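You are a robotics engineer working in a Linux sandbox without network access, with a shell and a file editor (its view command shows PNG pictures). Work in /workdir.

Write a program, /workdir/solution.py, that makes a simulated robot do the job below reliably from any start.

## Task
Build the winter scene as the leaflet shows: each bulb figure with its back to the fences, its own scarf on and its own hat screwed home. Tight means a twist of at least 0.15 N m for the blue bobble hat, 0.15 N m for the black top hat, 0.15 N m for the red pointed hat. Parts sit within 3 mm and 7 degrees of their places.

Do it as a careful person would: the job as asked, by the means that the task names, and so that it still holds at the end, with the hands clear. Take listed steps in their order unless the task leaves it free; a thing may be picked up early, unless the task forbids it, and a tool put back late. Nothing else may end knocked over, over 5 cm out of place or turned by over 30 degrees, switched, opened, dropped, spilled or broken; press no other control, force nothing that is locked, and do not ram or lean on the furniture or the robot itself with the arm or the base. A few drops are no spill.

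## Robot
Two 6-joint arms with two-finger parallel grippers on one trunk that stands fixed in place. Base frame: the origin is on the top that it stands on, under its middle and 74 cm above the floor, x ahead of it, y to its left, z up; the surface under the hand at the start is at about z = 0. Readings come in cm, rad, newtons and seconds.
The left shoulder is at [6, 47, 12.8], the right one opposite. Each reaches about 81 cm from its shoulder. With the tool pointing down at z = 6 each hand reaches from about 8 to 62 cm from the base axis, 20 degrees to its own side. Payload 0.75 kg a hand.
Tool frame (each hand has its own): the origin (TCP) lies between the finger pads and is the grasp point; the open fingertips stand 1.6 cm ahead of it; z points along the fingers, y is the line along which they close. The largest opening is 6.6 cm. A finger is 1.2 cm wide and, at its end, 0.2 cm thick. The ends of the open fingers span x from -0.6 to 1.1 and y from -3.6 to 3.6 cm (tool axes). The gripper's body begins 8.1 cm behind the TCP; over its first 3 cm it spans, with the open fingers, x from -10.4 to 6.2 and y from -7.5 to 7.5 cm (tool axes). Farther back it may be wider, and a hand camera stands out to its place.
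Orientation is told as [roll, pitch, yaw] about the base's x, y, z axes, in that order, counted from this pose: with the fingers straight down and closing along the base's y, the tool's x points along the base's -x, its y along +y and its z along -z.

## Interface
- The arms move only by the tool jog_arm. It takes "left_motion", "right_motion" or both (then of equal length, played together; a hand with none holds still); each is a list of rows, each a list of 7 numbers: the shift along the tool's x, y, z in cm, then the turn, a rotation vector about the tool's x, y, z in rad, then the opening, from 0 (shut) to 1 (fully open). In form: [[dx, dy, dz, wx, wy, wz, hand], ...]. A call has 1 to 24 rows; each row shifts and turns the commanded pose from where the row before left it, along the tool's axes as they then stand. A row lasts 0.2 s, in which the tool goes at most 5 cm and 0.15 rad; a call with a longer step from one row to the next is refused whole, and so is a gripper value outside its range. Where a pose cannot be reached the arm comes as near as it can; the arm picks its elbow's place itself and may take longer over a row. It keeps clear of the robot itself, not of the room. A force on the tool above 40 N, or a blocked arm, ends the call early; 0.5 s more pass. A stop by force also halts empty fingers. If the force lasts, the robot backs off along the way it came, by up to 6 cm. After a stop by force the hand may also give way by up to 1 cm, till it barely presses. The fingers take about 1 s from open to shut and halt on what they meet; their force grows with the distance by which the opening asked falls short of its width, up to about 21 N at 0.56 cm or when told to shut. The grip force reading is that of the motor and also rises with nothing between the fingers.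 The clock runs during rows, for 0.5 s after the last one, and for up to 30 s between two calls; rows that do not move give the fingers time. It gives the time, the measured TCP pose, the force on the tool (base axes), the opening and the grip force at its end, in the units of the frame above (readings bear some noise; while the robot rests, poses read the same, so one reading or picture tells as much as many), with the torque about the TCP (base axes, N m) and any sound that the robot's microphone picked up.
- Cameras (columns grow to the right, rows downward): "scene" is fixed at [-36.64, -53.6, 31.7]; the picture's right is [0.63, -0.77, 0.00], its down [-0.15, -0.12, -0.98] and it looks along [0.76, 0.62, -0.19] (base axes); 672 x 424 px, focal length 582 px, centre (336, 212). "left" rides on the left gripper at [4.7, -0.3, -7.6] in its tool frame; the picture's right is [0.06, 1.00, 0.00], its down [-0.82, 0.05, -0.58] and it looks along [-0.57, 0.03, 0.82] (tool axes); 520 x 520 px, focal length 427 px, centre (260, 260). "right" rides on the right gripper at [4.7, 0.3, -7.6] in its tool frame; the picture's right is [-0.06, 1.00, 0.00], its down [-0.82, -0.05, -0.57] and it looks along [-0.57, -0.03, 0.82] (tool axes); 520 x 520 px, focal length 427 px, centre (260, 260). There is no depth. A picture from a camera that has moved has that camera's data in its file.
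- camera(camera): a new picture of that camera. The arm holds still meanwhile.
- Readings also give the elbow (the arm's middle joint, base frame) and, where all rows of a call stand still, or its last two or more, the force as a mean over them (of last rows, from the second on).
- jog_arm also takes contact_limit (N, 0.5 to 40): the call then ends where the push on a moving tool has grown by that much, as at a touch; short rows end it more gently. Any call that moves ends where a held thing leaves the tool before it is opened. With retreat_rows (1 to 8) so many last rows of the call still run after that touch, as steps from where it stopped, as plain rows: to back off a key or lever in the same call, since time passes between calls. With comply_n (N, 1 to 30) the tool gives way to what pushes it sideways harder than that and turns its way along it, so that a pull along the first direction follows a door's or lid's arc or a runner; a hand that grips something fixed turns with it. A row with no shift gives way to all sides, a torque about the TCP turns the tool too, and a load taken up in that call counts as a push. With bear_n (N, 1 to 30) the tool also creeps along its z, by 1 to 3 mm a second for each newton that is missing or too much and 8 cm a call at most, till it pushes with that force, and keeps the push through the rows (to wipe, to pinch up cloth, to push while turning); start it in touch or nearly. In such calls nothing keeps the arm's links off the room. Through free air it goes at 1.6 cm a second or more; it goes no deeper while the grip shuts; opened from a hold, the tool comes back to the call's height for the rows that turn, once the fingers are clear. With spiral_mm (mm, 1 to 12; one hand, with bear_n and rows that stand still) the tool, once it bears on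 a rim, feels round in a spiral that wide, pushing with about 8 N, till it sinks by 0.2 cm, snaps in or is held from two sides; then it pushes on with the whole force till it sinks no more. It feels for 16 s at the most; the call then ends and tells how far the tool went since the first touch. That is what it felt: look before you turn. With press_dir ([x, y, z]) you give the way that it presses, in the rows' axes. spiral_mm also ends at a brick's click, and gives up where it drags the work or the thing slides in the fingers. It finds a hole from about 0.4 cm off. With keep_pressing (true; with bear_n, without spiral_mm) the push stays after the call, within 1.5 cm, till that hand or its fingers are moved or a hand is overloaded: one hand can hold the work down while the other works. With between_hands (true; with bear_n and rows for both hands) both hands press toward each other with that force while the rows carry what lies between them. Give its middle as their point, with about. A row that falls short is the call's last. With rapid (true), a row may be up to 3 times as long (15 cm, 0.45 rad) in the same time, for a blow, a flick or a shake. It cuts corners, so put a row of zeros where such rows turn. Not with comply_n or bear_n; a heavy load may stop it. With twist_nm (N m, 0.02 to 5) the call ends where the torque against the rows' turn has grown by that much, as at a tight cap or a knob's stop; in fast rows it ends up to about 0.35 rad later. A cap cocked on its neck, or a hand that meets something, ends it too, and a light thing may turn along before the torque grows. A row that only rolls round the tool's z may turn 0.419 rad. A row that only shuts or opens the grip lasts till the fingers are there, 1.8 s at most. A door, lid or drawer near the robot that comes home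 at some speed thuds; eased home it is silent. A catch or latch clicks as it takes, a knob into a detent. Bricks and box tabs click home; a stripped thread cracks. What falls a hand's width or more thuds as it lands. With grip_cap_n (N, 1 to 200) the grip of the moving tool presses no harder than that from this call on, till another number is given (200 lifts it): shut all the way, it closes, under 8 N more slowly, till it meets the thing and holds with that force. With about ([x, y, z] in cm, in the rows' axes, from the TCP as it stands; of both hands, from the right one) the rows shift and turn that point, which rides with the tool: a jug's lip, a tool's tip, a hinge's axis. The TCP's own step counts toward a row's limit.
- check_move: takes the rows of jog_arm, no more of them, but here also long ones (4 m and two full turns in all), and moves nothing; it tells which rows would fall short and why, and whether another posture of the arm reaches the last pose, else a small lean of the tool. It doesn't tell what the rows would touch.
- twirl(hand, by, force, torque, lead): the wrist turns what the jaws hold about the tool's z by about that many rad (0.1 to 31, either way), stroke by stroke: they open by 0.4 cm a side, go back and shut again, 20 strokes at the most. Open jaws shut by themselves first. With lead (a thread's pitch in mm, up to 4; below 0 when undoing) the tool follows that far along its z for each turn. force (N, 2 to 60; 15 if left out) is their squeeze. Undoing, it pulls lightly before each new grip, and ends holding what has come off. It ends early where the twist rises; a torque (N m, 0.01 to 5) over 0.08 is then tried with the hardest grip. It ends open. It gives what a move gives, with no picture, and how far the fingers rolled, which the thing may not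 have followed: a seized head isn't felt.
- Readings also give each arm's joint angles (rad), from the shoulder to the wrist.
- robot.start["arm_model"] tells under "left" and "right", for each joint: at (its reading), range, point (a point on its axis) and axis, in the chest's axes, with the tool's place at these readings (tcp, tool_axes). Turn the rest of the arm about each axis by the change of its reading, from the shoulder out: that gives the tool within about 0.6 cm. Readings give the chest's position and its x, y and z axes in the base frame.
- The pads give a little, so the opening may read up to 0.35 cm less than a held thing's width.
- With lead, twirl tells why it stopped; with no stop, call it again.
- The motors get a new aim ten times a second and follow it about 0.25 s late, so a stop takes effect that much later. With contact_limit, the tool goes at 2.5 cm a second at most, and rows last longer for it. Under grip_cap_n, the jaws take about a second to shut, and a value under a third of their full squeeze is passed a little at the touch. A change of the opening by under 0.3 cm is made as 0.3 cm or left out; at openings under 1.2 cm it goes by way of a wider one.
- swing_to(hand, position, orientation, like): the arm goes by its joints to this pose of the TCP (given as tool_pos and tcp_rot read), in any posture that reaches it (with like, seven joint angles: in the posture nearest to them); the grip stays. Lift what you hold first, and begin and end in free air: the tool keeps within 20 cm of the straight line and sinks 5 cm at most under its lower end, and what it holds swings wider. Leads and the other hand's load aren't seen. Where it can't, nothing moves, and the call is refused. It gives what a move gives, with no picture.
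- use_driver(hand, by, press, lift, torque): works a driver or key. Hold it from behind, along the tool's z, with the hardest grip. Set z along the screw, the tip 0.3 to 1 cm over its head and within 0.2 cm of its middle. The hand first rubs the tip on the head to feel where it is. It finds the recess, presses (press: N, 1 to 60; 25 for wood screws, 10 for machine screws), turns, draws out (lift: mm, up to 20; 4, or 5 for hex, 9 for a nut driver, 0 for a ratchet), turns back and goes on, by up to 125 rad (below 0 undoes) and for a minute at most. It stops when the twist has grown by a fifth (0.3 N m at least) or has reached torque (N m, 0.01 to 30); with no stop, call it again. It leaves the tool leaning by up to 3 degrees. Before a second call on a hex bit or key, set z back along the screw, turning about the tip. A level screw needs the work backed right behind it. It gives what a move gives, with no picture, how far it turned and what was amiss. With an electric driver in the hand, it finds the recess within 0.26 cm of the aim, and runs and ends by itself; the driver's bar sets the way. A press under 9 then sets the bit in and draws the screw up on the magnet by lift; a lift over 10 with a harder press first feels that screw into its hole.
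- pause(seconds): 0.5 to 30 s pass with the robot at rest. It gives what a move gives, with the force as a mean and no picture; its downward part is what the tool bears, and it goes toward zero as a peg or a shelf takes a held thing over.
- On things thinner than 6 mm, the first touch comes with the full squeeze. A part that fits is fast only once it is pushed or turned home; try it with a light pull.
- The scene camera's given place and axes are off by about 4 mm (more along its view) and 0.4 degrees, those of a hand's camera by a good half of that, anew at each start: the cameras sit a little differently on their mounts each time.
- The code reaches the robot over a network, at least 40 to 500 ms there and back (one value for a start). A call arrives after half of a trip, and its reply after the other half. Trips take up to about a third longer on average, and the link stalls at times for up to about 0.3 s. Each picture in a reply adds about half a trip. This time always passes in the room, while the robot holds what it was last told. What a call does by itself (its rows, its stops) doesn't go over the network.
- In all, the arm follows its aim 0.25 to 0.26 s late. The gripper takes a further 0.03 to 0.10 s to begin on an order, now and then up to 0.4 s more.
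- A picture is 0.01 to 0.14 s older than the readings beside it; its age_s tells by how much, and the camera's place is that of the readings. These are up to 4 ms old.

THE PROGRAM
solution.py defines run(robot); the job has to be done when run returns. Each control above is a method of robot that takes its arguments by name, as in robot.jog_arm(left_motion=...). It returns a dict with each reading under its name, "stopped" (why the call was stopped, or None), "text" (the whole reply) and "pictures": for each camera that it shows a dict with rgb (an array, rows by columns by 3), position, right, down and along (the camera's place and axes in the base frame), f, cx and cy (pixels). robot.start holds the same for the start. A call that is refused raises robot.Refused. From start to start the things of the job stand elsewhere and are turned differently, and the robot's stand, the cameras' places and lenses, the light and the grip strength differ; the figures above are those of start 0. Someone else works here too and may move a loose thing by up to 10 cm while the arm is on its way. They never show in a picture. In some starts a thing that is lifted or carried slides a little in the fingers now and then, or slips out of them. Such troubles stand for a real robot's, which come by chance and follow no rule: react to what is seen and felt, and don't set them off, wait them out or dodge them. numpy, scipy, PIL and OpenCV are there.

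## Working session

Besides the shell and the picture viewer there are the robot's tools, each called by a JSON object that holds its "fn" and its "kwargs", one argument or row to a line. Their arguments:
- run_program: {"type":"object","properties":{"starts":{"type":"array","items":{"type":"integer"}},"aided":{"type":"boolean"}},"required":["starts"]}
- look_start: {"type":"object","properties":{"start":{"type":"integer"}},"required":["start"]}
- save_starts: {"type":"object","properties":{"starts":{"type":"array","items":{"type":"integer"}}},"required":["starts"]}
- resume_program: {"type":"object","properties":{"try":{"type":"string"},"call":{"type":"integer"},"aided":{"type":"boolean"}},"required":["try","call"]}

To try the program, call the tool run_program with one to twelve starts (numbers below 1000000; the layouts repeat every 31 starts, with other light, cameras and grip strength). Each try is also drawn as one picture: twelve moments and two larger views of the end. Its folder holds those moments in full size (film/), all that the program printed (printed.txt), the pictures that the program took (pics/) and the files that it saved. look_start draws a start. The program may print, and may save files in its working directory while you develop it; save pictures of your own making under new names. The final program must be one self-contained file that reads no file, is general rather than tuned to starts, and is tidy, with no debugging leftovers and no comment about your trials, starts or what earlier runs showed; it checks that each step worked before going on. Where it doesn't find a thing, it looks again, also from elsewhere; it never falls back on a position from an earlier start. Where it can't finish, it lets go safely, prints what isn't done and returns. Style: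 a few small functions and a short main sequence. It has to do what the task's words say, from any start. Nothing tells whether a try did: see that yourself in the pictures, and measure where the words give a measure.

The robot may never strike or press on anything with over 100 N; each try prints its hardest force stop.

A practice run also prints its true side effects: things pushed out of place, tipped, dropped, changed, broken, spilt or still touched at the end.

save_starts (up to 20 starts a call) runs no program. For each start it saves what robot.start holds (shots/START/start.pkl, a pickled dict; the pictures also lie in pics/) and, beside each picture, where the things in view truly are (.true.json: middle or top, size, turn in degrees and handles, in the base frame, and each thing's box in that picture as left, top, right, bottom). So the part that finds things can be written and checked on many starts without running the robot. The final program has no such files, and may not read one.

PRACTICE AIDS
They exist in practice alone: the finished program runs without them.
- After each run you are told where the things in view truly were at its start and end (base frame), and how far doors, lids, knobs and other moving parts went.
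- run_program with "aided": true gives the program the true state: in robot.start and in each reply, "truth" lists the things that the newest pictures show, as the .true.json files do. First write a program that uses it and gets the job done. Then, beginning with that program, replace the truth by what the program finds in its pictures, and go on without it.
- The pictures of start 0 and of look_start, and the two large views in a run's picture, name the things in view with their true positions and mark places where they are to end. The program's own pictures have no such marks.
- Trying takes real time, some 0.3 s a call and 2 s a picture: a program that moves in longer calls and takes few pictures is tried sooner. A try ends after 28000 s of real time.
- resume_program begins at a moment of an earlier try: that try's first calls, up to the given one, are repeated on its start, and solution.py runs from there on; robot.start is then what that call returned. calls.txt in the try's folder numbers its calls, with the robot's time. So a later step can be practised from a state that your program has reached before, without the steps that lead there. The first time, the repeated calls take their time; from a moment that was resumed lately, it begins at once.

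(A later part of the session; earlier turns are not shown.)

```bash
cd /workdir && cat src/z_main.py && cat exp/log.py
```

```text
# ---------------------------------------------------------------- main sequence

def advance(scene, thing):
    """Brings a thing one move nearer to being done; returns whether it had to be touched."""
    locate(scene, thing)
    if thing.in_place(thing.pose):
        thing.settle()
        if thing.done:
            return False
        screw_home(scene, thing)
    elif thing.turned > 1:
        straighten(scene, thing)
    else:
        moves = plan_moves(scene, thing)
        pick_up(scene, thing, moves[0])
        if len(moves) > 1:
            hand_over(scene, *moves)
        (put_in if moves[-1].last else set_down)(scene, moves[-1].arm, moves[-1].end)
    return True


def free_hands(scene):
    """Sets down what the hands hold and draws both arms back."""
    for arm in scene.arms:
        with suppress(Trouble):
            if arm.load:
                put_away(scene, arm)
    for arm in scene.arms:
        with suppress(Trouble):
            park(scene, arm)


def next_thing(scene):
    """Of the earliest step that is not finished, the part that has given the least trouble."""
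    for step in scene.steps:
        undone = [thing for thing in step if not thing.done]
        if undone:
            return min(undone, key=lambda thing: thing.troubles)
    return None


def build(scene):
    """Works through the leaflet's steps in their order, and looks the work over at the end and after any trouble."""
    touched = False
    while touched or next_thing(scene):
        thing = next_thing(scene)
        if not thing:
            review(scene)
            touched = False
        elif thing.troubles > 5 or thing.tries > 14:
            return
        else:
            thing.tries += 1
            try:
                touched |= advance(scene, thing)
            except Trouble as trouble:
                print(f"Trying again: {trouble}.")
                thing.troubles += 1
                free_hands(scene)
                review(scene)


def run(robot):
    scene = Scene(robot)
    try:
        survey(scene)
        shift_plaque(scene)
        build(scene)
    except (Trouble, robot.Refused) as trouble:
        print(f"Stopped: {trouble}.")
    free_hands(scene)
    undone = [thing.name for thing in scene.things if not thing.done]
    print("Not done: " + ", ".join(undone) + "." if undone else "The winter scene is built.")


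import pickle,sys,os,time,traceback,functools
LOG=[];ST=dict(sc=None,depth=0,truth={},G=np.eye(4),tag='',t0=time.time())
KEY={'purple scarf':'purple','bobble hat':'bobble','pointed hat':'pointed'}
def key_of(th):return KEY.get(th.name,th.name.replace('left ','').replace('right ',''))
def P(*a):print('%5.0f'%ST['sc'].link.reply['time_s'],' '*ST['depth'],*a)
def strip(r):return {k:v for k,v in r.items() if k not in('truth','text','pictures')}
def rel(A,B):
    d=inv(A)@B;return 'd%s t%.1f y%.1f'%((d[:3,3]).round(2),lean(d)/DEG,heading(d)/DEG)
def note_truth(T):
    for t in T or []:
        if 'yaw' not in t:continue
        L=ST['truth'].setdefault(t['name'],[]);two='tree' in t['name'] or 'fence' in t['name']
        old=min(L,key=lambda o:length(np.array(o['centre'])-t['centre']),default=None)
        if two:
            same=[u for u in T if u['name']==t['name']]
            if len({tuple(u['centre']) for u in same})>1:L[:]=list({tuple(u['centre']):u for u in same}.values());continue
            if old is not None and length(np.array(old['centre'])-t['centre'])<.5:L.remove(old)
            L.append(t);L[:]=L[-4:];continue
        if old is not None:
            d=length(np.array(old['centre'])-t['centre']);cur=ST.get('cur')
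            if (d>.35 or abs(old['tilt']-t['tilt'])>6) and not(cur and key_of(cur) in t['name']):P('!!MOVED',t['name'],old['centre'],old['yaw'],old['tilt'],'->',t['centre'],t['yaw'],t['tilt'])
            L.remove(old)
        L.append(t)
def truth(th,T):
    ts=[t for t in ST.get('now') or [] if key_of(th) in t['name']]
    if not ts or T is None:return 'T?'
    m=carry(T,th.shape.middle);t=min(ts,key=lambda t:length(carry(ST['G'],t['centre'])-m))
    s='Terr%s tilt %.0f/%d'%((m-carry(ST['G'],t['centre'])).round(2),lean(T)/DEG,t['tilt'])
    if len(th.turns)>1 and t['tilt']<20:s+=' yaw%.0f'%wrap((heading(T)-heading(ST['G']))/DEG-t['yaw'],360 if th.shape.marks else 180)
    return s
def _picture(s,a,_pic=Scene.picture):
    ST['calls']+=1;r=s.link.robot.camera(camera=a.side);a.picture=lambda:View(a,r['pictures'][a.side]);v=_pic(s,a)
    rec=dict(tag=ST['tag'],side=a.side,pic={k:x for k,x in r['pictures'][a.side].items() if k!='rgb'},png=cv2.imencode('.png',v.rgb)[1],truth=r.get('truth'),read=strip(s.link.reply),t=r.get('time_s'),
        things={t.name:(t.pose,t.placed) for t in(s.plaque,*s.things)},loads={b.side:(b.load.name,b.grip) for b in s.arms if b.load})
    v.n=ST['n']=ST.get('n',-1)+1
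    with open('log.pkl','ab') as f:pickle.dump(rec,f)
    if r.get('truth'):ST['now']=r['truth']
    note_truth(r.get('truth'));return v
Scene.picture=_picture
def _call(s,control,_c=Link.call,**k):
    ST['calls']+=1;r=_c(s,control,**k);extra=[l for l in r['text'].split('\n') if any(w in l.lower() for w in('sound','heard','thud','click','crack','reach'))and 'joints allow' not in l]
    if (r['stopped'] and 'torque grew' not in r['stopped']) or extra:P('!!',(r['stopped'] or '').replace('the commanded pose is now the measured one','')[:100],[e.split('can:')[-1] for e in extra],[(a.q,a.tool[:3,3].round(),a.read('force')) for a in ST['sc'].arms if a.side+'_motion' in k],ST['tag'])
    return r
Link.call=_call
def wrapf(name,after=None,before=None,nest=False):
    f=globals()[name]
    @functools.wraps(f)
    def g(*a,**k):
        m=before(*a,**k) if before else None
        ST['depth']+=nest;old=ST['tag'];ST['tag']=name if nest else old
        try:r=f(*a,**k)
        finally:ST['depth']-=nest;ST['tag']=old
        if after:after(r,m,*a,**k)
        return r
    globals()[name]=g
def fs(f):return 'm%.2f(l%.2f s%.2f n%d)%s'%(f.merit,f.likeness,f.support,f.count,' face' if f.face_seen else '')
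def vs(V):return [v.n for v in V] if len(V)<9 else len(V)
def a_cal(r,m,sc):
    t=ST['truth'].get('pale blue plaque')
    if t:ST['G']=sc.plaque.pose@inv(pose(rot_z(t[0]['yaw']*DEG),[*t[0]['centre'][:2],0]))
    P('cal',len(r),'miss %.1f'%ST['miss'],sc.plaque.pose[:2,3],round(heading(sc.plaque.pose)/DEG,1),'G',ST['G'][:2,3])
def a_survey(r,m,sc):
    c={a.side:a.errors for a in sc.arms};c.update({a.side+'_col':a.table_colour for a in sc.arms});c['plaque']=sc.plaque.pose;c['furniture']=[T for _,T in sc.furniture];c['G']=ST['G'];c['room']=sc.ground.room
    c['things']={t.name:(t.pose,t.face_seen) for t in sc.things};pickle.dump(c,open('cal.pkl','wb'))
def alltruth():ST['now']=[t for L in ST['truth'].values() for t in L]
wrapf('calibrate',lambda r,m,*a:ST.update(miss=r[1].max()) or (r[1].max()>10 and P('calmiss',r[1].round(0))))
wrapf('calibrate_arms',a_cal,nest=True);wrapf('survey',a_survey,nest=True)
wrapf('find',lambda r,m,th,V,*a:(alltruth(),P('find',th.name,vs(V),fs(r),truth(th,r.pose))))
wrapf('find_near',lambda r,m,th,V,o:(alltruth(),P('near',th.name if ST['tag']=='review' else '',vs(V),fs(r),truth(th,r.pose),('| '+rel(th.nearest_place(r.pose),r.pose)) if th.base.placed and length(th.places()[0][:3,3]-r.pose[:3,3])<2 else '')))
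wrapf('last_look',lambda r,m,sc,a,th:P('last',ST['n'],fs(r),(th.middle-m).round(2),truth(th,th.pose)),lambda sc,a,th:th.middle)
import resource
def b_adv(sc,th):
    ST['cur']=th;P('==',th.name,th.tries,'cpu%.0f real%.0f mem%d call%d'%(time.process_time(),time.time()-ST['t0'],resource.getrusage(0).ru_maxrss/1024,ST['calls']))
    A=('errors','sag','way','aim','opening','table_colour','booked')
    with open('states.pkl','ab') as f:pickle.dump(dict(call=ST['calls'],thing=th.name,G=ST['G'],truth=ST['truth'],arms=[{k:getattr(a,k) for k in A} for a in sc.arms],room=sc.ground.room,furniture=[T for _,T in sc.furniture],
        things=[{k:getattr(t,k) for k in('pose','last_seen','face_seen','placed','turned','tight','tries','troubles')} for t in(sc.plaque,*sc.things)]),f)
ST['calls']=0
wrapf('advance',before=b_adv,nest=True)
wrapf('plan_moves',lambda M,m,sc,th:P('plan',*['%s p%.0f @%s %s'%(x.arm.side,180-lean(x.grip)/DEG,carry(inv(x.grip),PAD*UP).round(1),'in' if x.last else x.end[:3,3].round()) for x in M]))
wrapf('grasp',lambda r,m,sc,a,th,s,g,*x:P('grasp',a.side,a.width,step_between(r,g)[3:].round(2)))
def a_ease(r,m,a,T,*x):
    if not r or length(step_between(a.tool,T)[3:])>.45:P('ease',r,step_between(a.tool,T)[3:].round(2))
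wrapf('ease_to',a_ease)
def a_load(r,m,a,V,*x):
    th=a.load;s='';b=th.base;ts=[t for t in ST.get('now') or [] if key_of(th) in t['name']];tb=ST['truth'].get(next((k for k in ST['truth'] if key_of(b) in k),None))
    if ts and tb and b.pose is not None:
        m=carry(r.pose,th.shape.middle);t=min(ts,key=lambda t:length(carry(ST['G'],t['centre'])-m));B=pose(rot_z(tb[0]['yaw']*DEG),tb[0]['centre'])@shift(*-b.shape.middle)
        s='Tmm%s tilt %.0f/%d'%((10*(carry(inv(b.pose),m)-carry(inv(B),t['centre']))).round(1),lean(r.pose)/DEG,t['tilt'])
        if len(th.turns)>1:s+=' yaw%.0f'%wrap((heading(r.pose)-heading(b.pose))/DEG-t['yaw']+tb[0]['yaw'],180)
    P('load',vs(V),'s%.2f n%d'%(r.support,r.count),rel(a.tool@a.grip,r.pose),s)
wrapf('fit_load',a_load)
def _fo(shape,*a,_f=fit_outline,**k):
    r=_f(shape,*a,**k)
    if ST.get('first'):ST['first']=0;ST['base']=r
    return r
fit_outline=_fo
def b_lined(sc,b,*a):ST['first']=1;return b.pose
wrapf('lined_up',lambda r,m,sc,b,*a:P('base','s%.2f n%d'%(ST['base'].support,ST['base'].count),rel(m,b.pose)),b_lined)
wrapf('sight_plaque',lambda r,m,v,*a:ST['tag']!='calibrate_arms' and (r is None or r.support<.8 or r.count<50) and P('plaque',v.n,r and fs(r)))
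wrapf('follow_plaque',lambda r,m,sc:sc.plaque.pose is not m and P('plaque moved',rel(m,sc.plaque.pose),truth(sc.plaque,sc.plaque.pose)),lambda sc:sc.plaque.pose)
wrapf('better_plaque_pose',lambda r,m,sc,f:P('slack %.3f'%plaque_slack(sc,sc.plaque.pose),r is not None and ('-> %.3f'%plaque_slack(sc,r),rel(sc.plaque.pose,r))))
wrapf('line_up',lambda r,m,a,g,w:P('lineup %.0fs'%(a.link.reply['time_s']-m),rel(g,a.tool@a.grip)),lambda a,g,w:a.link.reply['time_s'])
wrapf('enter',lambda r,m,a,p,k:not r and P('BLOCKED',rel(p,a.tool@a.grip)))
wrapf('press_home',lambda r,m,a,p:P('home' if r else 'NOT HOME',rel(p,a.tool@a.grip),a.read('force'),a.width))
def a_stroke(r,m,a,h,g,ang,tw):
    if r or abs(ang)<1 or ang<0:P('turned %.2f of %.2f -> %.1f'%(h.turned-m,ang,h.turned),a.side,r,ST['strokes'][-2:])
wrapf('stroke',a_stroke,lambda a,h,*x:h.turned);ST['strokes']=[]
def _jog(s,steps,_j=Arm.jog,**k):
    b=s.tool;r=_j(s,steps,**k)
    if 'twist_nm' in k:ST['strokes'].append('%s w%.2f tq%.2f'%('' if r else '!',s.width,s.read('ft_torque')[2]))
    return r
Arm.jog=_jog
wrapf('review',nest=True,before=lambda sc:P('review'));wrapf('put_away',before=lambda sc,a:P('put_away'));wrapf('hand_over',before=lambda *a:P('hand_over'));wrapf('straighten',before=lambda *a:P('straighten'));wrapf('set_down',before=lambda *a:P('set_down'))
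wrapf('look_at',lambda r,m,sc,p,*a:not r and P('NO VIEW',np.atleast_2d(p).mean(0)))
def verdict(sc):
    T=ST['truth'];pl=T.get('pale blue plaque')
    if not pl:return
    B=inv(pose(rot_z(pl[0]['yaw']*DEG),[*pl[0]['centre'][:2],0]));out=[]
    for th in sc.things:
        S=shift(*th.spot) if th.snug else shift(*th.base.spot)@shift(*th.spot)@shift(z=-th.thread);goal=carry(S,th.shape.middle)
        ts=[t for k,L in T.items() if key_of(th) in k for t in L]
        if not ts:out.append(th.name+' ?');continue
        t=min(ts,key=lambda t:length(carry(B,t['centre'])-goal));e=carry(B,t['centre'])-goal;y=wrap(t['yaw']-pl[0]['yaw'],360 if th.shape.marks else 180)*(len(th.turns)>1)
        P('final',th.name,e.round(2),'tilt',t['tilt'],'yaw',y)
        if length(e)>.3 or t['tilt']>6 or abs(y)>6:out.append('%s %.2f t%d y%d'%(th.name,length(e),t['tilt'],y))
    P('VERDICT',out or 'OK','cpu%.0f real%.0f'%(time.process_time(),time.time()-ST['t0']))
_run=run
def _init(s,robot,_i=Scene.__init__):_i(s,robot);ST['sc']=s
Scene.__init__=_init
def run(robot):
    sys.stdout=open('out.txt','w',buffering=1);np.set_printoptions(precision=2,suppress=True,linewidth=170,floatmode='maxprec')
    pickle.dump(dict(robot.start),open('start.pkl','wb'))
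    try:resumed(robot,*RESUME) if 'RESUME' in globals() else _run(robot)
    except Exception:print(traceback.format_exc())
    verdict(ST['sc'])

def resumed(robot,name,call):
    d='/workdir/runs/'+name;f=open(d+'/states.pkl','rb')
    while True:
        S=pickle.load(f)
        if S['call']==call:break
    class R:
        start=pickle.load(open(d+'/start.pkl','rb'))
        def __getattr__(s,k):return getattr(robot,k)
    pickle.dump(R.start,open('start.pkl','wb'));open('cal.pkl','wb').write(open(d+'/cal.pkl','rb').read())
    sc=Scene(R());ST.update(G=S['G'],truth=S['truth'],calls=call);sc.link.call('pause',seconds=.5)
    for a,x in zip(sc.arms,S['arms']):a.__dict__.update(x);a.assume(x['errors'])
    for t,x in zip((sc.plaque,*sc.things),S['things']):t.__dict__.update(x)
    F=S['furniture'];sc.furniture=list(zip((FIGURE_BOARD,HAT_BOARD,LEAFLET,WALLS),[*F[:3],shift(*(F[0]+F[1])[:3,3]/2)]));sc.ground=Ground.__new__(Ground);sc.ground.room=S['room']
    if 'patch' in globals():patch(sc)
    build(sc);free_hands(sc)
```

```bash
cd /workdir && cat src/h_job.py src/k_see.py
```

```text
# ---------------------------------------------------------------- the job

ANY_TURN = tuple(range(0, 360, 15))
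PAD = 0.8  # how far ahead of the TCP the fingers pinch
SURE = 0.75  # the merit of a fit that leaves no doubt
PITCH = 0.36 / (2 * np.pi)  # how far a hat goes down for each rad


@dataclass(eq=False)
class Thing:
    """A part of the scene. Its angles are in degrees."""
    name: str
    shape: Shape
    base: "Thing" = None  # what it goes into or onto
    spot: tuple = (0, 0, 0)  # where it is put, in the base's frame
    fits: tuple = ANY_TURN  # the turns that it may have there
    depth: float = 1.1  # how far it goes down into or over its base
    thread: float = 0.0  # how much farther it is screwed
    tips: tuple = ((0, 0, 0.3),)  # the points that meet the base first
    pinches: tuple = ()  # where the fingers may take it, best first: x, y, z and its width there
    stands: bool = True  # whether it can be stood on the table
    turns: tuple = (0,)  # turns that look different
    tilts: tuple = ()  # tilts at which it may lie about
    least_merit: float = 0.56  # of a fit that is believed
    pose: np.ndarray = None
    last_seen: np.ndarray = None
    face_seen: bool = False
    placed: bool = False
    turned: float = 0.0  # how far it has been screwed on, in rad
    tight: bool = False
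    tries: int = 0
    troubles: int = 0

    @property
    def middle(self):
        return carry(self.pose, self.shape.middle)

    @property
    def snug(self):
        """Whether it goes into a close hole, rather than loosely over a figure."""
        return self.base.shape is PLAQUE

    @property
    def sunk(self):
        return np.clip(self.turned * PITCH, 0, self.thread)

    @property
    def done(self):
        return self.placed and (self.tight or not self.thread)

    def alike(self, T):
        """The poses that are as good as this one."""
        return [T @ pose(rot_z(turn * DEG)) for turn in self.fits]

    def places(self):
        return self.alike(self.base.pose @ shift(*self.spot) @ shift(z=-self.sunk))

    def width_in(self, grip):
        pad = carry(inv(grip), PAD * UP)
        return min(self.pinches, key=lambda pinch: length(pinch[:3] - pad))[3]

    def jaws_for(self, grip):
        return min(self.width_in(grip) + 1.8, OPENING)

    def nearest_place(self, T):
        return min(self.places(), key=lambda place: abs(heading(inv(place) @ T)))

    def in_place(self, T):
        """Whether it sits in its place when it has this pose, as nearly as pictures can tell."""
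        if not self.base.placed:
            return False
        off = inv(self.nearest_place(T)) @ T
        aside, above = length(carry(off, self.shape.middle)[:2]), off[2, 3]
        return bool(aside < 0.5 and abs(above) < 0.45 and lean(off) < 6 * DEG and abs(heading(off)) < 30 * DEG)

    def settle(self):
        """Notes that it sits in its place, which then tells its pose better than pictures do."""
        self.pose, self.placed = self.nearest_place(self.pose), True

    def lose(self):
        """Notes that it is no longer where it was."""
        self.last_seen = self.last_seen if self.pose is None else self.middle
        self.pose, self.placed, self.face_seen = None, False, False

    def adopt(self, fit):
        """Takes the fit's pose if it is likely enough; returns whether it is."""
        if fit.merit < self.least_merit:
            return False
        self.pose, self.face_seen = fit.pose, self.face_seen or fit.face_seen
        return True


def leaflet_steps(plaque):
    """The parts, step by step as the leaflet has them; the figures face the plaque's -y, away from the fences."""
    figures = [Thing(name, shape, plaque, (*pocket, 0.7), (0,), pinches=((0, 0, 10.2, 2.5),), turns=(0, 180, 90, 270), tilts=(104,))
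               for name, shape, pocket in zip(("penguin", "snowman", "elf"), (PENGUIN, SNOWMAN, ELF), PLAQUE.POCKETS)]
    scarves = [Thing(f"{paint} scarf", scarf(paint), figure, (0, 0, 6.2), depth=5.3, pinches=((0, 0, 0.75, 5.55), (0, 0, 1.05, 5.55)))
               for paint, figure in zip(("yellow", "red", "purple"), figures)]
    hats = [Thing(f"{name} hat", shape, figure, (0, 0, 10.08), depth=1.4, thread=0.72, pinches=((0, 0, 1.6, 3.35),), tilts=(tilt,))
            for name, shape, tilt, figure in zip(("bobble", "top", "pointed"), (BOBBLE_HAT, TOP_HAT, POINTED_HAT),
                                                 (100, 97, 108), figures)]
    sides = (("left", -1), ("right", 1))
    rails = ((0, 0, 5.15, 0.72), *((x, 0, 4.95, 0.72) for x in (-1.4, 1.4, -3.1, 3.1)))
    fences = [Thing(f"{name} fence", FENCE, plaque, (4.7 * side, 5, 0.7), (0, 180), tips=((-3, 0, 0.3), (3, 0, 0.3)),
                    pinches=rails, stands=False, turns=ANY_TURN[:12], tilts=(90,), least_merit=0.45) for name, side in sides]
    trees = [Thing(f"{name} tree", TREE, plaque, (12.5 * side, 4, 0.7), pinches=((0, 0, 7.7, 2.25), (0, 0, 3.45, 3.85)),
                   stands=False, tilts=(75, 102)) for name, side in sides]
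    return [figures, scarves, hats, fences, trees]


class Scene:
    """What is known of the arms and of the things on the table."""

    def __init__(self, robot):
        self.link = Link(robot)
        self.arms = [Arm(self.link, side) for side in ("left", "right")]
        self.plaque = Thing("plaque", PLAQUE, fits=(0,), pinches=((0, -5.62, 1.85, 2.7),), placed=True)
        self.steps = leaflet_steps(self.plaque)
        self.things = [thing for step in self.steps for thing in step]
        self.furniture, self.ground = [(UNSEEN, np.eye(4))], None

    def other(self, arm):
        return self.arms[arm is self.arms[0]]

    def riders(self, base):
        return [thing for thing in self.things if thing.base is base and thing.placed]

    def covered(self, thing):
        """Whether a scarf or a hat has been put on over it."""
        later = self.things[self.things.index(thing) + 1:]
        return any(t.base in (thing, thing.base) and not t.snug and (t.placed or t.turned) for t in later)

    def move_base(self, base, T):
        """Notes a thing's new pose; what sits on it has gone along."""
        for rider in self.riders(base):
            self.move_base(rider, T @ inv(base.pose) @ rider.pose)
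        base.pose = T

    def pieces(self, without=()):
        """The shapes and poses of what stands on the table."""
        left_out = [*without, *(arm.load for arm in self.arms)]
        return self.furniture + [(t.shape, t.pose) for t in (self.plaque, *self.things) if t.pose is not None and t not in left_out]

    def around(self, thing):
        """What a hand has to keep clear of while it handles the thing."""
        return [(TRUNK, np.eye(4))] + self.pieces([thing])

    def obstacles(self, arm):
        mate = self.other(arm)
        return self.around(None) + [piece for q in (mate.q, *mate.booked) for piece in mate.pieces(q)]

    def screens(self, arm, without=()):
        """What may hide things from this arm's camera."""
        mate = self.other(arm)
        return [p for p in self.pieces(without) if p[0] is not UNSEEN] + mate.pieces()[:5 if mate.load in without else None]

    def picture(self, arm):
        view = arm.picture()
        bases = [(ARM_BASE, shift(*a.chain.shoulder[:2])) for a in self.arms]
        view.robot = self.other(arm).pieces()[:5] + arm.pieces()[3:5] + bases
        view.tools = {a: a.tool for a in self.arms}
        return view


# ---------------------------------------------------------------- looking about

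PLAQUE_GUESSES = ((32, 5, 0), (28, -10, 0), (28, 20, 0))
TABLE_POINTS = ((26, -12), (26, -32), (46, -32), (46, -12), (44, 6), (24, 6), (26, 26), (26, 46), (48, 46), (48, 26))


def calibrate_arms(scene):
    """Finds the plaque and, from its looks from many sides, the errors of both arms. Returns the views."""
    plaque, sightings, views, odd = scene.plaque, [], [], False
    for k in range(48):
        wanting = [arm for arm in scene.arms if sum(view.arm is arm for view, *_ in sightings) < 8]
        if not wanting:
            break
        arm, own = wanting[0], [view for view in views if view.arm is wanting[0]]
        if not views or views[-1].arm is not arm:
            park(scene, scene.other(arm))
        target, distances = (PLAQUE_GUESSES[k % 3], (38,)) if plaque.pose is None else (plaque.pose[:3, 3], (32, 38))
        view = look(scene, arm, target, distances, (65, 50, 75)[k % 3] * DEG, own, [plaque])
        views += [view] if view else []
        fit = view and sight_plaque(view, plaque.pose)
        if fit:
            sightings.append((view, inv(view.pose) @ fit.pose, fit.information))
            plaque.pose, misses = calibrate(scene.arms, sightings, fit.pose)
            if misses.max() > 15:  # once, the sighting is bad; twice running, the plaque has been moved
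                sightings = sightings[-1:] if odd else sightings[:-1]
                plaque.pose, _ = calibrate(scene.arms, sightings, plaque.pose)
            odd = misses.max() > 15 and not odd
    else:
        raise Trouble("the plaque is not found")
    for view in views:
        view.place()
    for arm in scene.arms:
        arm.table_colour = table_colour([view for view, *_ in sightings if view.arm is arm], plaque.pose)
    return views


def look_at(scene, points, distances, slope, earlier=(), without=(), floor=13.0):
    """A list with a picture of the points by the nearest empty hand that gets one; the other makes way if need be."""
    for arm in sorted(scene.arms, key=lambda arm: length(arm.chain.shoulder - np.atleast_2d(points)[0])):
        mate = scene.other(arm)
        for make_way in () if arm.load else (False,) if mate.load else (False, True):
            if make_way:
                park(scene, mate)
            view = look(scene, arm, points, distances, slope * DEG, earlier, without, floor)
            if view:
                return [view]
    return []


def look_over(scene, spots):
    """Two pictures of each of these spots on the table."""
    views = []
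    for x, y in spots:
        first = look_at(scene, (x, y, 3), (34, 40), 70, (), scene.things)
        views += first + look_at(scene, (x, y, 3), (34, 40), 50, first, scene.things)
    return views


def find_in(scene, thing, views, near):
    """Finds the thing in the views, first near a point and then anywhere; returns whether it is found."""
    fit = find(thing, views, scene.pieces(), near, 18)
    if fit.merit < SURE + 0.05:
        fit = max(fit, find(thing, views, scene.pieces()), key=lambda fit: fit.merit)
    return thing.adopt(fit)


def survey(scene):
    """Looks over the whole table and finds what is on it, the most striking things first."""
    views = calibrate_arms(scene) + look_over(scene, TABLE_POINTS)
    views += [view for y in (-8, 18) for view in look_at(scene, (58, y, 8), (46,), 35)]
    (penguin, snowman, elf), scarves, (bobble_hat, top_hat, pointed_hat), fences, trees = scene.steps
    scene.ground, scene.furniture = Ground(views), []
    found = [thing.middle for thing in scarves if thing.adopt(find(thing, views, scene.pieces()))]
    scene.furniture = scene.ground.furniture(views, np.median(found or [(30, -20, 0)], 0))
    for thing in (bobble_hat, pointed_hat, *trees, elf, snowman, penguin, top_hat, *fences):
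        _, board_pose = scene.furniture[0 if thing.snug else 1]
        find_in(scene, thing, views, board_pose[:3, 3])


def follow_plaque(scene):
    """Looks whether the plaque has been moved, and notes where it then lies."""
    plaque, views = scene.plaque, []
    for _ in range(5):
        new = look_at(scene, carry(plaque.pose, PLAQUE.rim[::12] + 0.2 * UP), (38, 45), 65, views, [plaque])
        fit = new and sight_plaque(new[0], plaque.pose, scene.pieces([plaque]))
        if fit:
            flat = fit_outline(PLAQUE, flattened(fit.pose), new, doubt(0.05, 1, 0.0005, 0.01), scene.pieces([plaque])).pose
            if length(carry(flat, PLAQUE.rim) - carry(plaque.pose, PLAQUE.rim)).max() > 0.5:
                scene.move_base(plaque, flat)
            return
        views += new
    raise Trouble("the plaque is not seen")


def inspect(scene, thing):
    """Looks closely at a thing, at a figure till its face shows; returns whether it is about where it was thought to be."""
    views, others, there = [], scene.pieces([thing]), False
    for count in range(1, 7):
        points = carry(thing.pose, thing.shape.points[::len(thing.shape.points) // 10])
        views += look_at(scene, points, (24, 30, 37), 45, views, [thing, thing.base, *scene.riders(thing)])
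        if count > 1 and views:
            fit = find_near(thing, views, others)
            if fit.merit < SURE + 0.2 and thing.middle[2] < 7:
                fit = max(fit, find(thing, views, others, thing.middle, 3.5), key=lambda fit: fit.merit)
            there = thing.adopt(fit)
            faceless = thing.shape.marks and lean(thing.pose) < 45 * DEG and not thing.face_seen
            if (fit.merit > SURE or count > 3) and not (there and faceless):
                break
    return there


def locate(scene, thing):
    """Makes sure where a thing is; one that is gone is sought near where it was, then all over the table."""
    if thing.pose is not None and inspect(scene, thing):
        return
    thing.lose()
    near = thing.last_seen
    if near is not None:
        views = look_over(scene, near[:2] + grid((-5, 5), (-5, 5)))
        if thing.adopt(find(thing, views, scene.pieces(), near, 16)) and inspect(scene, thing):
            return
    thing.pose = None
    if not (thing.adopt(find(thing, look_over(scene, TABLE_POINTS), scene.pieces())) and inspect(scene, thing)):
        thing.pose = None
        raise Trouble(f"the {thing.name} is not found")


def last_look(scene, arm, thing):
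    """Corrects the thing's pose by what the hand sees that is about to take it. One picture tells nothing of distance."""
    view, others = scene.picture(arm), scene.pieces([thing])
    across = axes_along(thing.middle - view.eye)[:, :2]
    guesses = [shift(*across @ step) @ thing.pose for step in grid(*[(0, -0.45, 0.45)] * 2)]
    fits = [fit_outline(thing.shape, T, [view], doubt(0.01, 0.1), others, (12, 8, 5, 3)) for T in guesses]
    masked = masks_for(thing, thing.pose, [view], others)
    for fit in fits:
        fit.likeness = likeness(thing.shape, fit.pose[None], masked)[0]
    moves = [(carry(fit.pose, thing.shape.middle) - thing.middle) @ across for fit in fits]
    fit, move = max(zip(fits, moves), key=lambda pair: pair[0].support + pair[0].likeness - 0.3 * pair[1] @ pair[1])
    if fit.likeness < 0.05 and fit.support < 0.4:
        raise Trouble(f"the {thing.name} is no longer where it was")
    thing.pose = shift(*across @ move) @ thing.pose
    return fit


def lined_up(scene, base, views, others, focus):
    """Finds where the plaque or a figure now stands, and returns the views corrected so that each has it just there."""
    upright = doubt(0.02, 0.3, 0.0005, 0.01) if base is scene.plaque else doubt(0.01, 0.15, 0.004, 0.02)
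    fit = fit_outline(base.shape, base.pose, views, upright, others, (9, 7, 5, 3, 3))
    if not fit.good(30, 0.3):
        raise Trouble(f"the {base.name} is no longer where it was")
    scene.move_base(base, fit.pose)
    fits = [fit_outline(base.shape, base.pose, [view], doubt(0.25 * DEG, 0.1), others, (5, 3, 2, 2), focus=focus) for view in views]
    return [view.moved(base.pose @ inv(fit.pose)) for view, fit in zip(views, fits)]


def fit_load(arm, views, others, turn, move):
    """The fit of what the arm holds, which may have slid by about this much; it is truest at the tips."""
    shape, guess = arm.load.shape, arm.tool @ arm.grip
    masked = [(view, view.unexplained(view.robot[1:3])) for view in views]
    fit = max((fit_outline(shape, guess, views, doubt(2 * turn, 2 * move), others, (9, 7, 5, 4, 3, 2), start)
               for start in poses_near(shape, guess, masked, turn, move)), key=lambda fit: fit.count)
    fit.pose = fit_outline(shape, fit.pose, views, doubt(0.15, 0.3, 0.004), others, (4, 3, 2, 2),
                           focus=carry(fit.pose, arm.load.tips)).pose
    return fit


def sight_load(scene, arm, base=None):
    """Measures how the held thing lies in the fingers, as seen against the base that it is to go into or onto."""
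    thing, T, views = arm.load, arm.tool @ arm.grip, []
    points = np.r_[carry(T, thing.shape.points[::len(thing.shape.points) // 12]), [T[:3, 3] - UP] * 6]
    for turn, move in ((0.1, 0.4), (0.3, 1.0)):
        for _ in range(2):
            views += look_at(scene, points, (19, 24, 30, 38), 28, views, [thing, base], 7.5)
        arm.check_load()
        seen = views + [scene.picture(arm)]
        if base:
            seen = lined_up(scene, base, seen, scene.pieces([scene.plaque, base]) + [(thing.shape, T)], carry(T, thing.tips) - UP)
        seen = [view.moved(arm.tool @ inv(view.tools[arm])) for view in seen]
        fit = fit_load(arm, seen, scene.pieces([scene.plaque]), turn, move)
        if fit.good(50, 0.38):
            arm.grip = inv(arm.tool) @ fit.pose
            return
    raise Unseen(f"the {thing.name} is not seen well in the fingers")


def review(scene):
    """Looks over what has been placed; what is in doubt no longer counts as placed."""
    follow_plaque(scene)
    views = []
    for x in (-8, 8, -8, 8):
        views += look_at(scene, carry(scene.plaque.pose, (x, 0, 7)), (32, 38), 45, views, scene.things)
    for thing in scene.things:
        if thing.placed:
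            thing.settle()
    for thing in scene.things:
        if thing.placed and not scene.covered(thing):
            fit = find_near(thing, views, scene.pieces([thing]))
            thing.placed = fit.merit > SURE and thing.in_place(fit.pose)
```

```bash
cd /workdir && cat src/l_hands.py src/f_move.py
```

```text
# ---------------------------------------------------------------- taking and placing

def draw_off(arm, thing, grip):
    """Opens the fingers and draws them off the thing."""
    arm.set_opening(thing.jaws_for(grip))
    glide(arm, arm.chain.tool(postures_for(arm, thing, arm.tool @ grip, grip)[2]), 0.8)


def let_go(arm):
    """Leaves the held thing where it is."""
    arm.relax()
    thing, arm.load = arm.load, None
    thing.pose = arm.tool @ arm.grip
    draw_off(arm, thing, arm.grip)


def approach(scene, arm, thing, start, grip, rise=0.0):
    """Brings the open fingers before a thing whose pose counts as start; returns that pose as the hand then sees it."""
    turn = inv(thing.pose) @ start
    *later, off = postures_for(arm, thing, start, grip, rise)
    arm.set_opening(thing.jaws_for(grip))
    go_to(scene, arm, off, later)
    if thing is not scene.plaque:
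        last_look(scene, arm, thing)
    return thing.pose @ turn


def take_hold(arm, thing, start, grip, legs=(0.4, 0.7, 1)):
    """Brings the fingers round the thing and shuts them; returns the grip that they then have."""
    T = start @ inv(grip)
    if ease_to(arm, T, legs):
        miss = step_between(arm.tool, T)
        arm.set_opening(0)
        if abs(arm.width - thing.width_in(grip)) < 0.45:
            return nudged(np.eye(4), miss * [0, 1, 0, 1, 0, 1]) @ grip
    draw_off(arm, thing, grip)
    raise Trouble(f"the fingers have missed the {thing.name}")


def grasp(scene, arm, thing, start, grip, rise=0.0):
    return take_hold(arm, thing, approach(scene, arm, thing, start, grip, rise), grip)


def pick_up(scene, thing, move):
    arm, lift = move.arm, lift_for(thing)
    arm.grip, arm.load = grasp(scene, arm, thing, move.start, move.grip, lift), thing
    glide(arm, shift(z=lift) @ arm.tool, 0.6)


def hand_over(scene, give, take):
    """Passes the held thing from one hand to the other."""
    giver, taker, thing = give.arm, take.arm, give.arm.load
    go_to(scene, giver, giver.chain.solve(give.end @ inv(give.grip)))
    sight_load(scene, giver)
    ease_to(giver, give.end @ inv(giver.grip), (1, 1))
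    thing.pose = giver.tool @ giver.grip
    grip = grasp(scene, taker, thing, thing.pose @ inv(give.end) @ take.start, take.grip)
    let_go(giver)
    taker.grip, taker.load = grip, thing
    park(scene, giver)
    taker.check_load()


def height_over(arm, place):
    return (arm.tool @ arm.grip)[2, 3] - place[2, 3]


def line_up(arm, goal, within):
    """Lowers the held thing through the air, over and over, until it comes to rest this near the goal.

    Sticky joints land a little differently each time; after a steady descent they go on straight.
    """
    outward = unit((goal[:3, 3] - arm.chain.shoulder) * [1, 1, 0])
    sideways, stick = np.cross(UP, outward), FRICTION_LAG[0] * length(goal[:3, 3] - arm.chain.shoulder)
    for attempt in range(14):
        here = arm.tool @ arm.grip
        miss, turn = goal[:3, 3] - here[:3, 3], rot_vector(goal[:3, :3] @ here[:3, :3].T)
        askew = length(turn * [1, 1, 1.6]) > 0.9 * DEG + within / 10
        if attempt and length(miss * [1, 1, 0.35]) < within * (1 + attempt / 12) and not askew:
            return
        if askew:
            turned = pose(rot(turn) @ arm.aim[:3, :3], arm.aim[:3, 3] + np.cross(turn, arm.tool[:3, 3] - here[:3, 3]) + UP)
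            arm.jog(arm.steps_through([arm.motors.solve(turned)], 1))
        swing = not attempt or askew or abs(miss @ sideways) > 0.6 * within
        miss = miss * (1 if attempt < 2 else 0.7) - (0 if swing else (miss @ sideways) * sideways) - askew * UP
        rows = zip((1.2, 1.5, 1.5, 1.5, 1.25, 1, 0.75, 0.5, 0.25, 0), (0, -2, -2, -0.5, 1, 1, 0, 0, 0, 0))
        if not arm.slide([miss + up * UP + swing * side * stick * sideways for up, side in rows]):
            raise Trouble(f"the {arm.side} arm does not bring the {arm.load.name} over its place")


def sink(arm, depth, slack):
    """Lowers the tool in small steps; returns whether it went down this far without being held up."""
    top = arm.tool[2, 3]
    for asked in itertools.count(0.2, 0.2):
        arm.slide([-0.1 * UP, -0.2 * UP])
        gone = top - arm.tool[2, 3]
        if gone > depth or asked - gone > slack:
            return gone > depth


def press_home(arm, place):
    """Lowers the held thing to the place and presses it lightly; returns whether it has got there."""
    for beyond in (0.3, 0.5):
        way = max(height_over(arm, place), 0) + beyond
        arm.slide([-UP * depth for depth in np.linspace(0, way, 2 + int(way / 0.3))[1:]])
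        if height_over(arm, place) < 0.25:
            return True
    return False


def enter(arm, place, attempt):
    """Takes the held thing from over its place into the mouth of it; returns whether it has gone in."""
    thing = arm.load
    if not (thing.snug or thing.thread):
        return ease_to(arm, place @ shift(z=thing.depth + 0.3) @ inv(arm.grip), (1,)) and \
            ease_to(arm, place @ shift(z=1.5) @ inv(arm.grip))
    aside = 0.05 * (attempt > 1) * rot_z(2.4 * attempt)[:, 0]
    line_up(arm, place @ shift(*aside[:2], thing.depth + 0.3), 0.045 if thing.snug else 0.08)
    return sink(arm, height_over(arm, place) - thing.depth + 0.3, 0.45)


def put_in(scene, arm, place):
    """Puts the held thing into its place; where it is held up, it is raised and measured again."""
    thing, rise = arm.load, rise_for(arm.load)
    spot = inv(thing.base.pose) @ place
    follow_plaque(scene)
    at, over, off = postures_for(arm, thing, thing.base.pose @ spot, arm.grip, rise)
    go_to(scene, arm, over, (at, off))
    for attempt in range(8):
        ease_to(arm, thing.base.pose @ spot @ shift(z=thing.depth + 0.6 * (rise - thing.depth)) @ inv(arm.grip), (1,))
        sight_load(scene, arm, thing.base)
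        place = thing.base.pose @ spot
        if enter(arm, place, attempt) and press_home(arm, place):
            let_go(arm)
            thing.pose, thing.face_seen = place, False
            return
        way = rise - height_over(arm, place) + 0.5
        arm.slide([UP * height for height in np.linspace(0, way, 5)[1:]])
    raise Trouble(f"the {thing.name} does not go into its place")


def set_down(scene, arm, rest):
    """Sets the held thing down on the table."""
    at, over, off = postures_for(arm, arm.load, rest, arm.grip, 2.6)
    go_to(scene, arm, over, (at, off))
    with suppress(Unseen):
        sight_load(scene, arm)
    ease_to(arm, shift(z=0.4) @ rest @ inv(arm.grip), (0.5, 1))
    press_home(arm, rest)
    let_go(arm)


def put_away(scene, arm):
    """Sets down what the arm holds wherever there is room for it."""
    thing = arm.load
    thing.pose = arm.tool @ arm.grip
    for lying in (False, True) if thing.stands else (True, False):
        for ends in rests(scene, thing, lying):
            holds = Holds(arm, thing, ends, [arm.grip], 2.6, scene.around(thing), 0.2)
            if holds.best()[0] < np.inf:
                return set_down(scene, arm, holds.pose_for(0))
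    sink(arm, 30, 0.8)
    let_go(arm)


def shift_plaque(scene):
    """Where the arms reach the plaque badly, slides it a little, pinched at the front of its middle pocket."""
    plaque, first = scene.plaque, scene.plaque.pose
    grips = [grip_at(plaque.pinches[0], turn, pitch) for turn, pitch in grid((0, 180), (0, -20, 20)) * DEG]
    for _ in range(3):
        goal = better_plaque_pose(scene, first)
        if goal is None:
            return
        holds = [[Holds(arm, plaque, [T], grips, 0, scene.around(plaque)) for T in (plaque.pose, goal)] for arm in scene.arms]
        cost, arm, grip = min(((here.best(g)[0] + there.best(g)[0], here.arm, grip) for here, there in holds
                               for g, grip in enumerate(grips)), key=lambda option: option[0])
        if cost == np.inf:
            return
        with suppress(Trouble):
            grip = grasp(scene, arm, plaque, plaque.pose, grip)
            for _ in range(2):
                glide(arm, goal @ inv(grip), 0.4, still=1)
                arm.learn()
            arm.forget_aim()
            arm.jog([np.zeros(6)])
            plaque.pose = flattened(arm.tool @ grip)
            draw_off(arm, plaque, grip)
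        follow_plaque(scene)


# ---------------------------------------------------------------- screwing

STROKE = 1.92
SEATED, TIGHT = 0.09, 0.21  # N m; the fingers would slip round a hat, and lever it aside, at about 0.33


def screwing_hold(scene, hat):
    """The arm and the grip with which the hat is best turned from straight above, through a whole stroke."""
    options, place = [], shift(*hat.places()[0][:3, 3])
    for arm in scene.arms:
        outward = np.arctan2(*(hat.middle - arm.chain.shoulder)[1::-1])
        grips = [grip_at((0, 0, 1.75), outward + share * STROKE) for share in (0.5, 0.25, 0, -0.25, -0.5)]
        holds = Holds(arm, hat, [place], grips, hat.sunk - hat.thread, scene.around(hat), 0)
        options.append((max(holds.best(g)[0] for g in range(len(grips))), arm, grips[0]))
    cost, arm, grip = min(options, key=lambda option: option[0])
    if cost == np.inf:
        raise Trouble(f"no hand reaches the {hat.name} from above")
    return arm, grip


def stroke(arm, hat, grip, angle, twist):
    """Takes the hat anew, turns it by the angle and lets go; returns whether the twist has ended the stroke early."""
    start = pose(rot_z(-STROKE * (angle < 0)), hat.pose[:3, 3])
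    back = step_between(arm.tool, start @ inv(grip))
    arm.jog([back * [0, 0, 0.125, 0, 0, 0]] * 8)
    take_hold(arm, hat, start, grip, (1,) if length(back[3:]) < 1 else (0.4, 0.7, 1))
    before, sunk = arm.tool, hat.sunk
    arm.jog([np.array([0, 0, 1, 0, 0, PITCH]) * angle / 24] * 24, twist_nm=twist)
    held_fast = "torque" in (arm.link.reply["stopped"] or "")
    hat.turned += step_between(before, arm.tool)[2]
    hat.pose = shift(z=sunk - hat.sunk) @ hat.pose
    arm.set_opening(hat.jaws_for(grip))
    return held_fast


def screw_home(scene, hat):
    """Screws the hat on, quickly down to its seat and then slowly till it is tight. One that jams early is undone."""
    arm, grip = screwing_hold(scene, hat)
    approach(scene, arm, hat, shift(*hat.pose[:3, 3]), grip)
    whole, fast = hat.thread / PITCH, False
    while not fast and hat.turned < 2 * whole:
        fast = stroke(arm, hat, grip, STROKE, SEATED) and stroke(arm, hat, grip, 0.45, TIGHT)
    hat.placed, hat.tight = False, fast and hat.turned > 0.8 * whole
    for _ in range(0 if hat.tight else 1 + int(min(hat.turned, whole) / STROKE)):
        stroke(arm, hat, grip, -STROKE, 2 * TIGHT)
    draw_off(arm, hat, grip)
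    if not hat.tight:
        hat.turned = 0.0
        raise Trouble(f"the {hat.name} has not taken its thread")


def straighten(scene, hat):
    """Stands a tilted figure upright again by the hat that is screwed onto it."""
    place = shift(*hat.places()[0][:3, 3])
    if length(step_between(place, hat.pose)[3:]) > 3:
        raise Trouble(f"the {hat.base.name} has come out of its pocket with its hat on")
    arm, grip = screwing_hold(scene, hat)
    grip = grasp(scene, arm, hat, hat.pose @ pose(rot_z(-heading(hat.pose))), grip)
    ease_to(arm, shift(z=-0.2) @ place @ inv(grip))
    arm.relax()
    hat.pose = arm.tool @ grip
    draw_off(arm, hat, grip)


# ---------------------------------------------------------------- moving among things

LOOKING_AXES = [hand_axes(*angles) for angles in grid(np.arange(0, 360, 20), np.arange(-75, 76, 15), (-20, 0, 20)) * DEG]


def gap_between(moving, fixed, enough=5.0):
    """The least distance from the moving pieces to the fixed ones, up to what is enough."""
    for shape, T in moving:
        middle = carry(T, shape.middle)
        near = [(s, S) for s, S in fixed if length(carry(S, s.middle) - middle) < s.radius + shape.radius + enough]
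        points = carry(T, shape.points) if near else None
        for other, S in near:
            local = (points - S[:3, 3]) @ S[:3, :3]
            local = local[(np.abs(local - other.middle) < other.half + max(enough, 0)).all(1)]
            enough = min(enough, other.distance(local).min(initial=enough))
    return enough


def lowest(pieces):
    """The height of the pieces' lowest point, leaving out the limbs."""
    return min(T[2, 3] + (shape.points @ T[2, :3]).min() for shape, T in pieces if shape is not LIMB)


def straight(chain, A, B, step=1.0):
    """Joint angles along the straight way between two tool poses."""
    way = step_between(A, B)
    count = 1 + int(max(length(way[3:]) / step, length(way[:3]) / 0.1))
    return [chain.solve(nudged(A, way * (k + 1) / count)) for k in range(count)]


def joint_distance(a, b):
    """About the longest way that a point of the hand travels between two postures."""
    return length((a - b) * [50, 50, 40, 22, 22, 11])


def route(arm, goal, obstacles, margin=2.5, height=13.0):
    """Postures that lead to the goal by free air: clear of the obstacles and well above the table."""
    ends = [arm.q, goal]

    def room_at(q):
        pieces = arm.pieces(q)
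        return np.array([gap_between(pieces, obstacles, margin), min(lowest(pieces[:3]), lowest(pieces) + height / 2)])

    rooms = [room_at(q) for q in ends]

    def free(q):
        """Near its ends the way may be about as tight and as low as they are."""
        near_ends = [room - 0.1 + np.array([0.05, 0.25]) * joint_distance(q, end) for room, end in zip(rooms, ends)]
        return (room_at(q) >= np.min([(margin, height), *near_ends], 0)).all()

    def open_way(a, b):
        shares = np.linspace(0, 1, 2 + int(joint_distance(a, b) / 2.5))[1:]
        return all(free(a + (b - a) * s) for s in np.random.default_rng(0).permutation(shares))

    def stops_near(q):
        """The posture itself, then ever more raised and drawn back ones that can be reached from it."""
        yield q
        T, inward = arm.chain.tool(q), unit(arm.chain.shoulder - arm.chain.tool(q)[:3, 3]) * [1, 1, 0]
        for up, back, tip in ((6, 0, 0), (6, 0, 0.3), (6, 4, 0), (12, 5, 0), (12, 0, 0.5), (12, 12, 0), (20, 10, 0.4),
                              (2, 12, 0), (25, 20, 0.5)):
            stop = arm.chain.solve(pose(rot(tip * np.cross(UP, inward)) @ T[:3, :3], T[:3, 3] + up * UP + back * inward))
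            stop = np.clip(q + wrap(stop - q), arm.chain.low + 0.04, arm.chain.high - 0.04)
            if open_way(q, stop):
                yield stop

    firsts, lasts = [], []
    for first, last in itertools.zip_longest(stops_near(ends[0]), stops_near(goal)):
        known = len(firsts), len(lasts)
        firsts += [] if first is None else [first]
        lasts += [] if last is None else [last]
        for (i, a), (j, b) in itertools.product(enumerate(firsts), enumerate(lasts)):
            if (i >= known[0] or j >= known[1]) and open_way(a, b):
                return [a] * (i > 0) + [b] * (j > 0) + [goal]
    return None


def travel(scene, arm, goal):
    """Takes the arm to a posture by free air; returns whether it got there."""
    stops = route(arm, goal, scene.obstacles(arm))
    if stops is None:
        return False
    arm.booked = []
    if not arm.follow([q for stop in stops for q in (stop, stop, stop)]):
        if scene.link.reply["stopped"]:
            raise Trouble(f"the {arm.side} arm was stopped on its way")
        return False
    arm.learn()
    return True


def park(scene, arm):
    """Draws the arm back to its own side; returns whether it got there."""
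    homes = (pose(hand_axes(0, -20 * DEG), (32, side * arm.chain.shoulder[1], z)) for side, z in ((0.95, 30), (0.8, 36)))
    return any(travel(scene, arm, arm.chain.solve(home)) for home in homes)


def go_to(scene, arm, goal, later=()):
    """Takes the arm to a posture, and the other arm out of its way, also for the postures that come later."""
    mate = scene.other(arm)
    mate.booked = []
    in_the_way = not mate.load and min(gap_between(arm.pieces(q), mate.pieces(), 4) for q in (goal, *later)) < 4
    if in_the_way or not travel(scene, arm, goal):
        if mate.load or not (park(scene, mate) and travel(scene, arm, goal)):
            raise Trouble(f"the {arm.side} arm finds no way")
    for _ in range(3):
        if joint_distance(arm.q, goal) > 0.6:
            arm.follow([goal], still=1)
            arm.learn()
    arm.booked = list(later)


def glide(arm, T, pace=1.0, **options):
    """Moves the tool in a straight line."""
    return arm.follow(straight(arm.chain, arm.tool, T, pace), 1.5 * pace, **options)


def ease_to(arm, T, legs=(0.4, 0.7, 1)):
    """Glides to a pose in legs that take up what the joints lag; returns False where something is in the way."""
    start = arm.tool
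    for share in legs:
        goal = nudged(start, share * step_between(start, T))
        glide(arm, goal, 0.7, still=1)
        if length(step_between(arm.tool, goal)[3:]) > 1.1:
            return False
        arm.learn()
    return True


def viewpoints(arm, target, distance):
    """Postures, with the camera's place, that have the target just clear of the fingertips."""
    sight = carry(arm.lens, distance * unit(np.array([0, -0.22, 1.0])))
    tools = np.array([pose(R, target - R @ sight) for R in LOOKING_AXES])
    postures = arm.chain.solve(tools)
    within = arm.chain.slack(postures) > 0.06
    return zip(postures[within], (tools @ arm.lens)[within, :3, 3])


def look(scene, arm, points, distances=(30,), slope=60 * DEG, earlier=(), without=(), floor=13.0):
    """Takes a picture of the points from a clear place, looking down at about the slope and unlike the earlier views."""
    points = np.atleast_2d(points)
    target, obstacles, options, here = points.mean(0), scene.obstacles(arm), [], arm.q
    screens = scene.screens(arm, without)
    if arm.opening < OPENING:
        arm.set_opening(OPENING)
    for rank, distance in enumerate(distances):
        for q, eye in viewpoints(arm, target, distance):
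            way = unit(eye - target)
            alike = sum(np.exp(-(length(way - unit(view.eye - target)) / 0.8) ** 2) for view in earlier)
            cost = 2 * (np.arcsin(way[2]) - slope) ** 2 + 3 * alike + 0.15 * rank + joint_distance(q, here) / 300
            options.append((cost, q, eye))
    good = []
    for cost, q, eye in sorted(options, key=lambda option: option[0]):
        if len(good) > 3 and cost > good[3][0]:
            break
        if lowest(arm.pieces(q)) > floor and gap_between(arm.pieces(q), obstacles, 2.5) >= 2.5:
            covered = hidden(eye, points, screens).mean()
            good = sorted(good + [(cost + 3 * covered, q)] * int(covered < 0.8), key=lambda option: option[0])
    for _, q in good[:8]:
        if travel(scene, arm, q):
            return scene.picture(arm)
    return None
```

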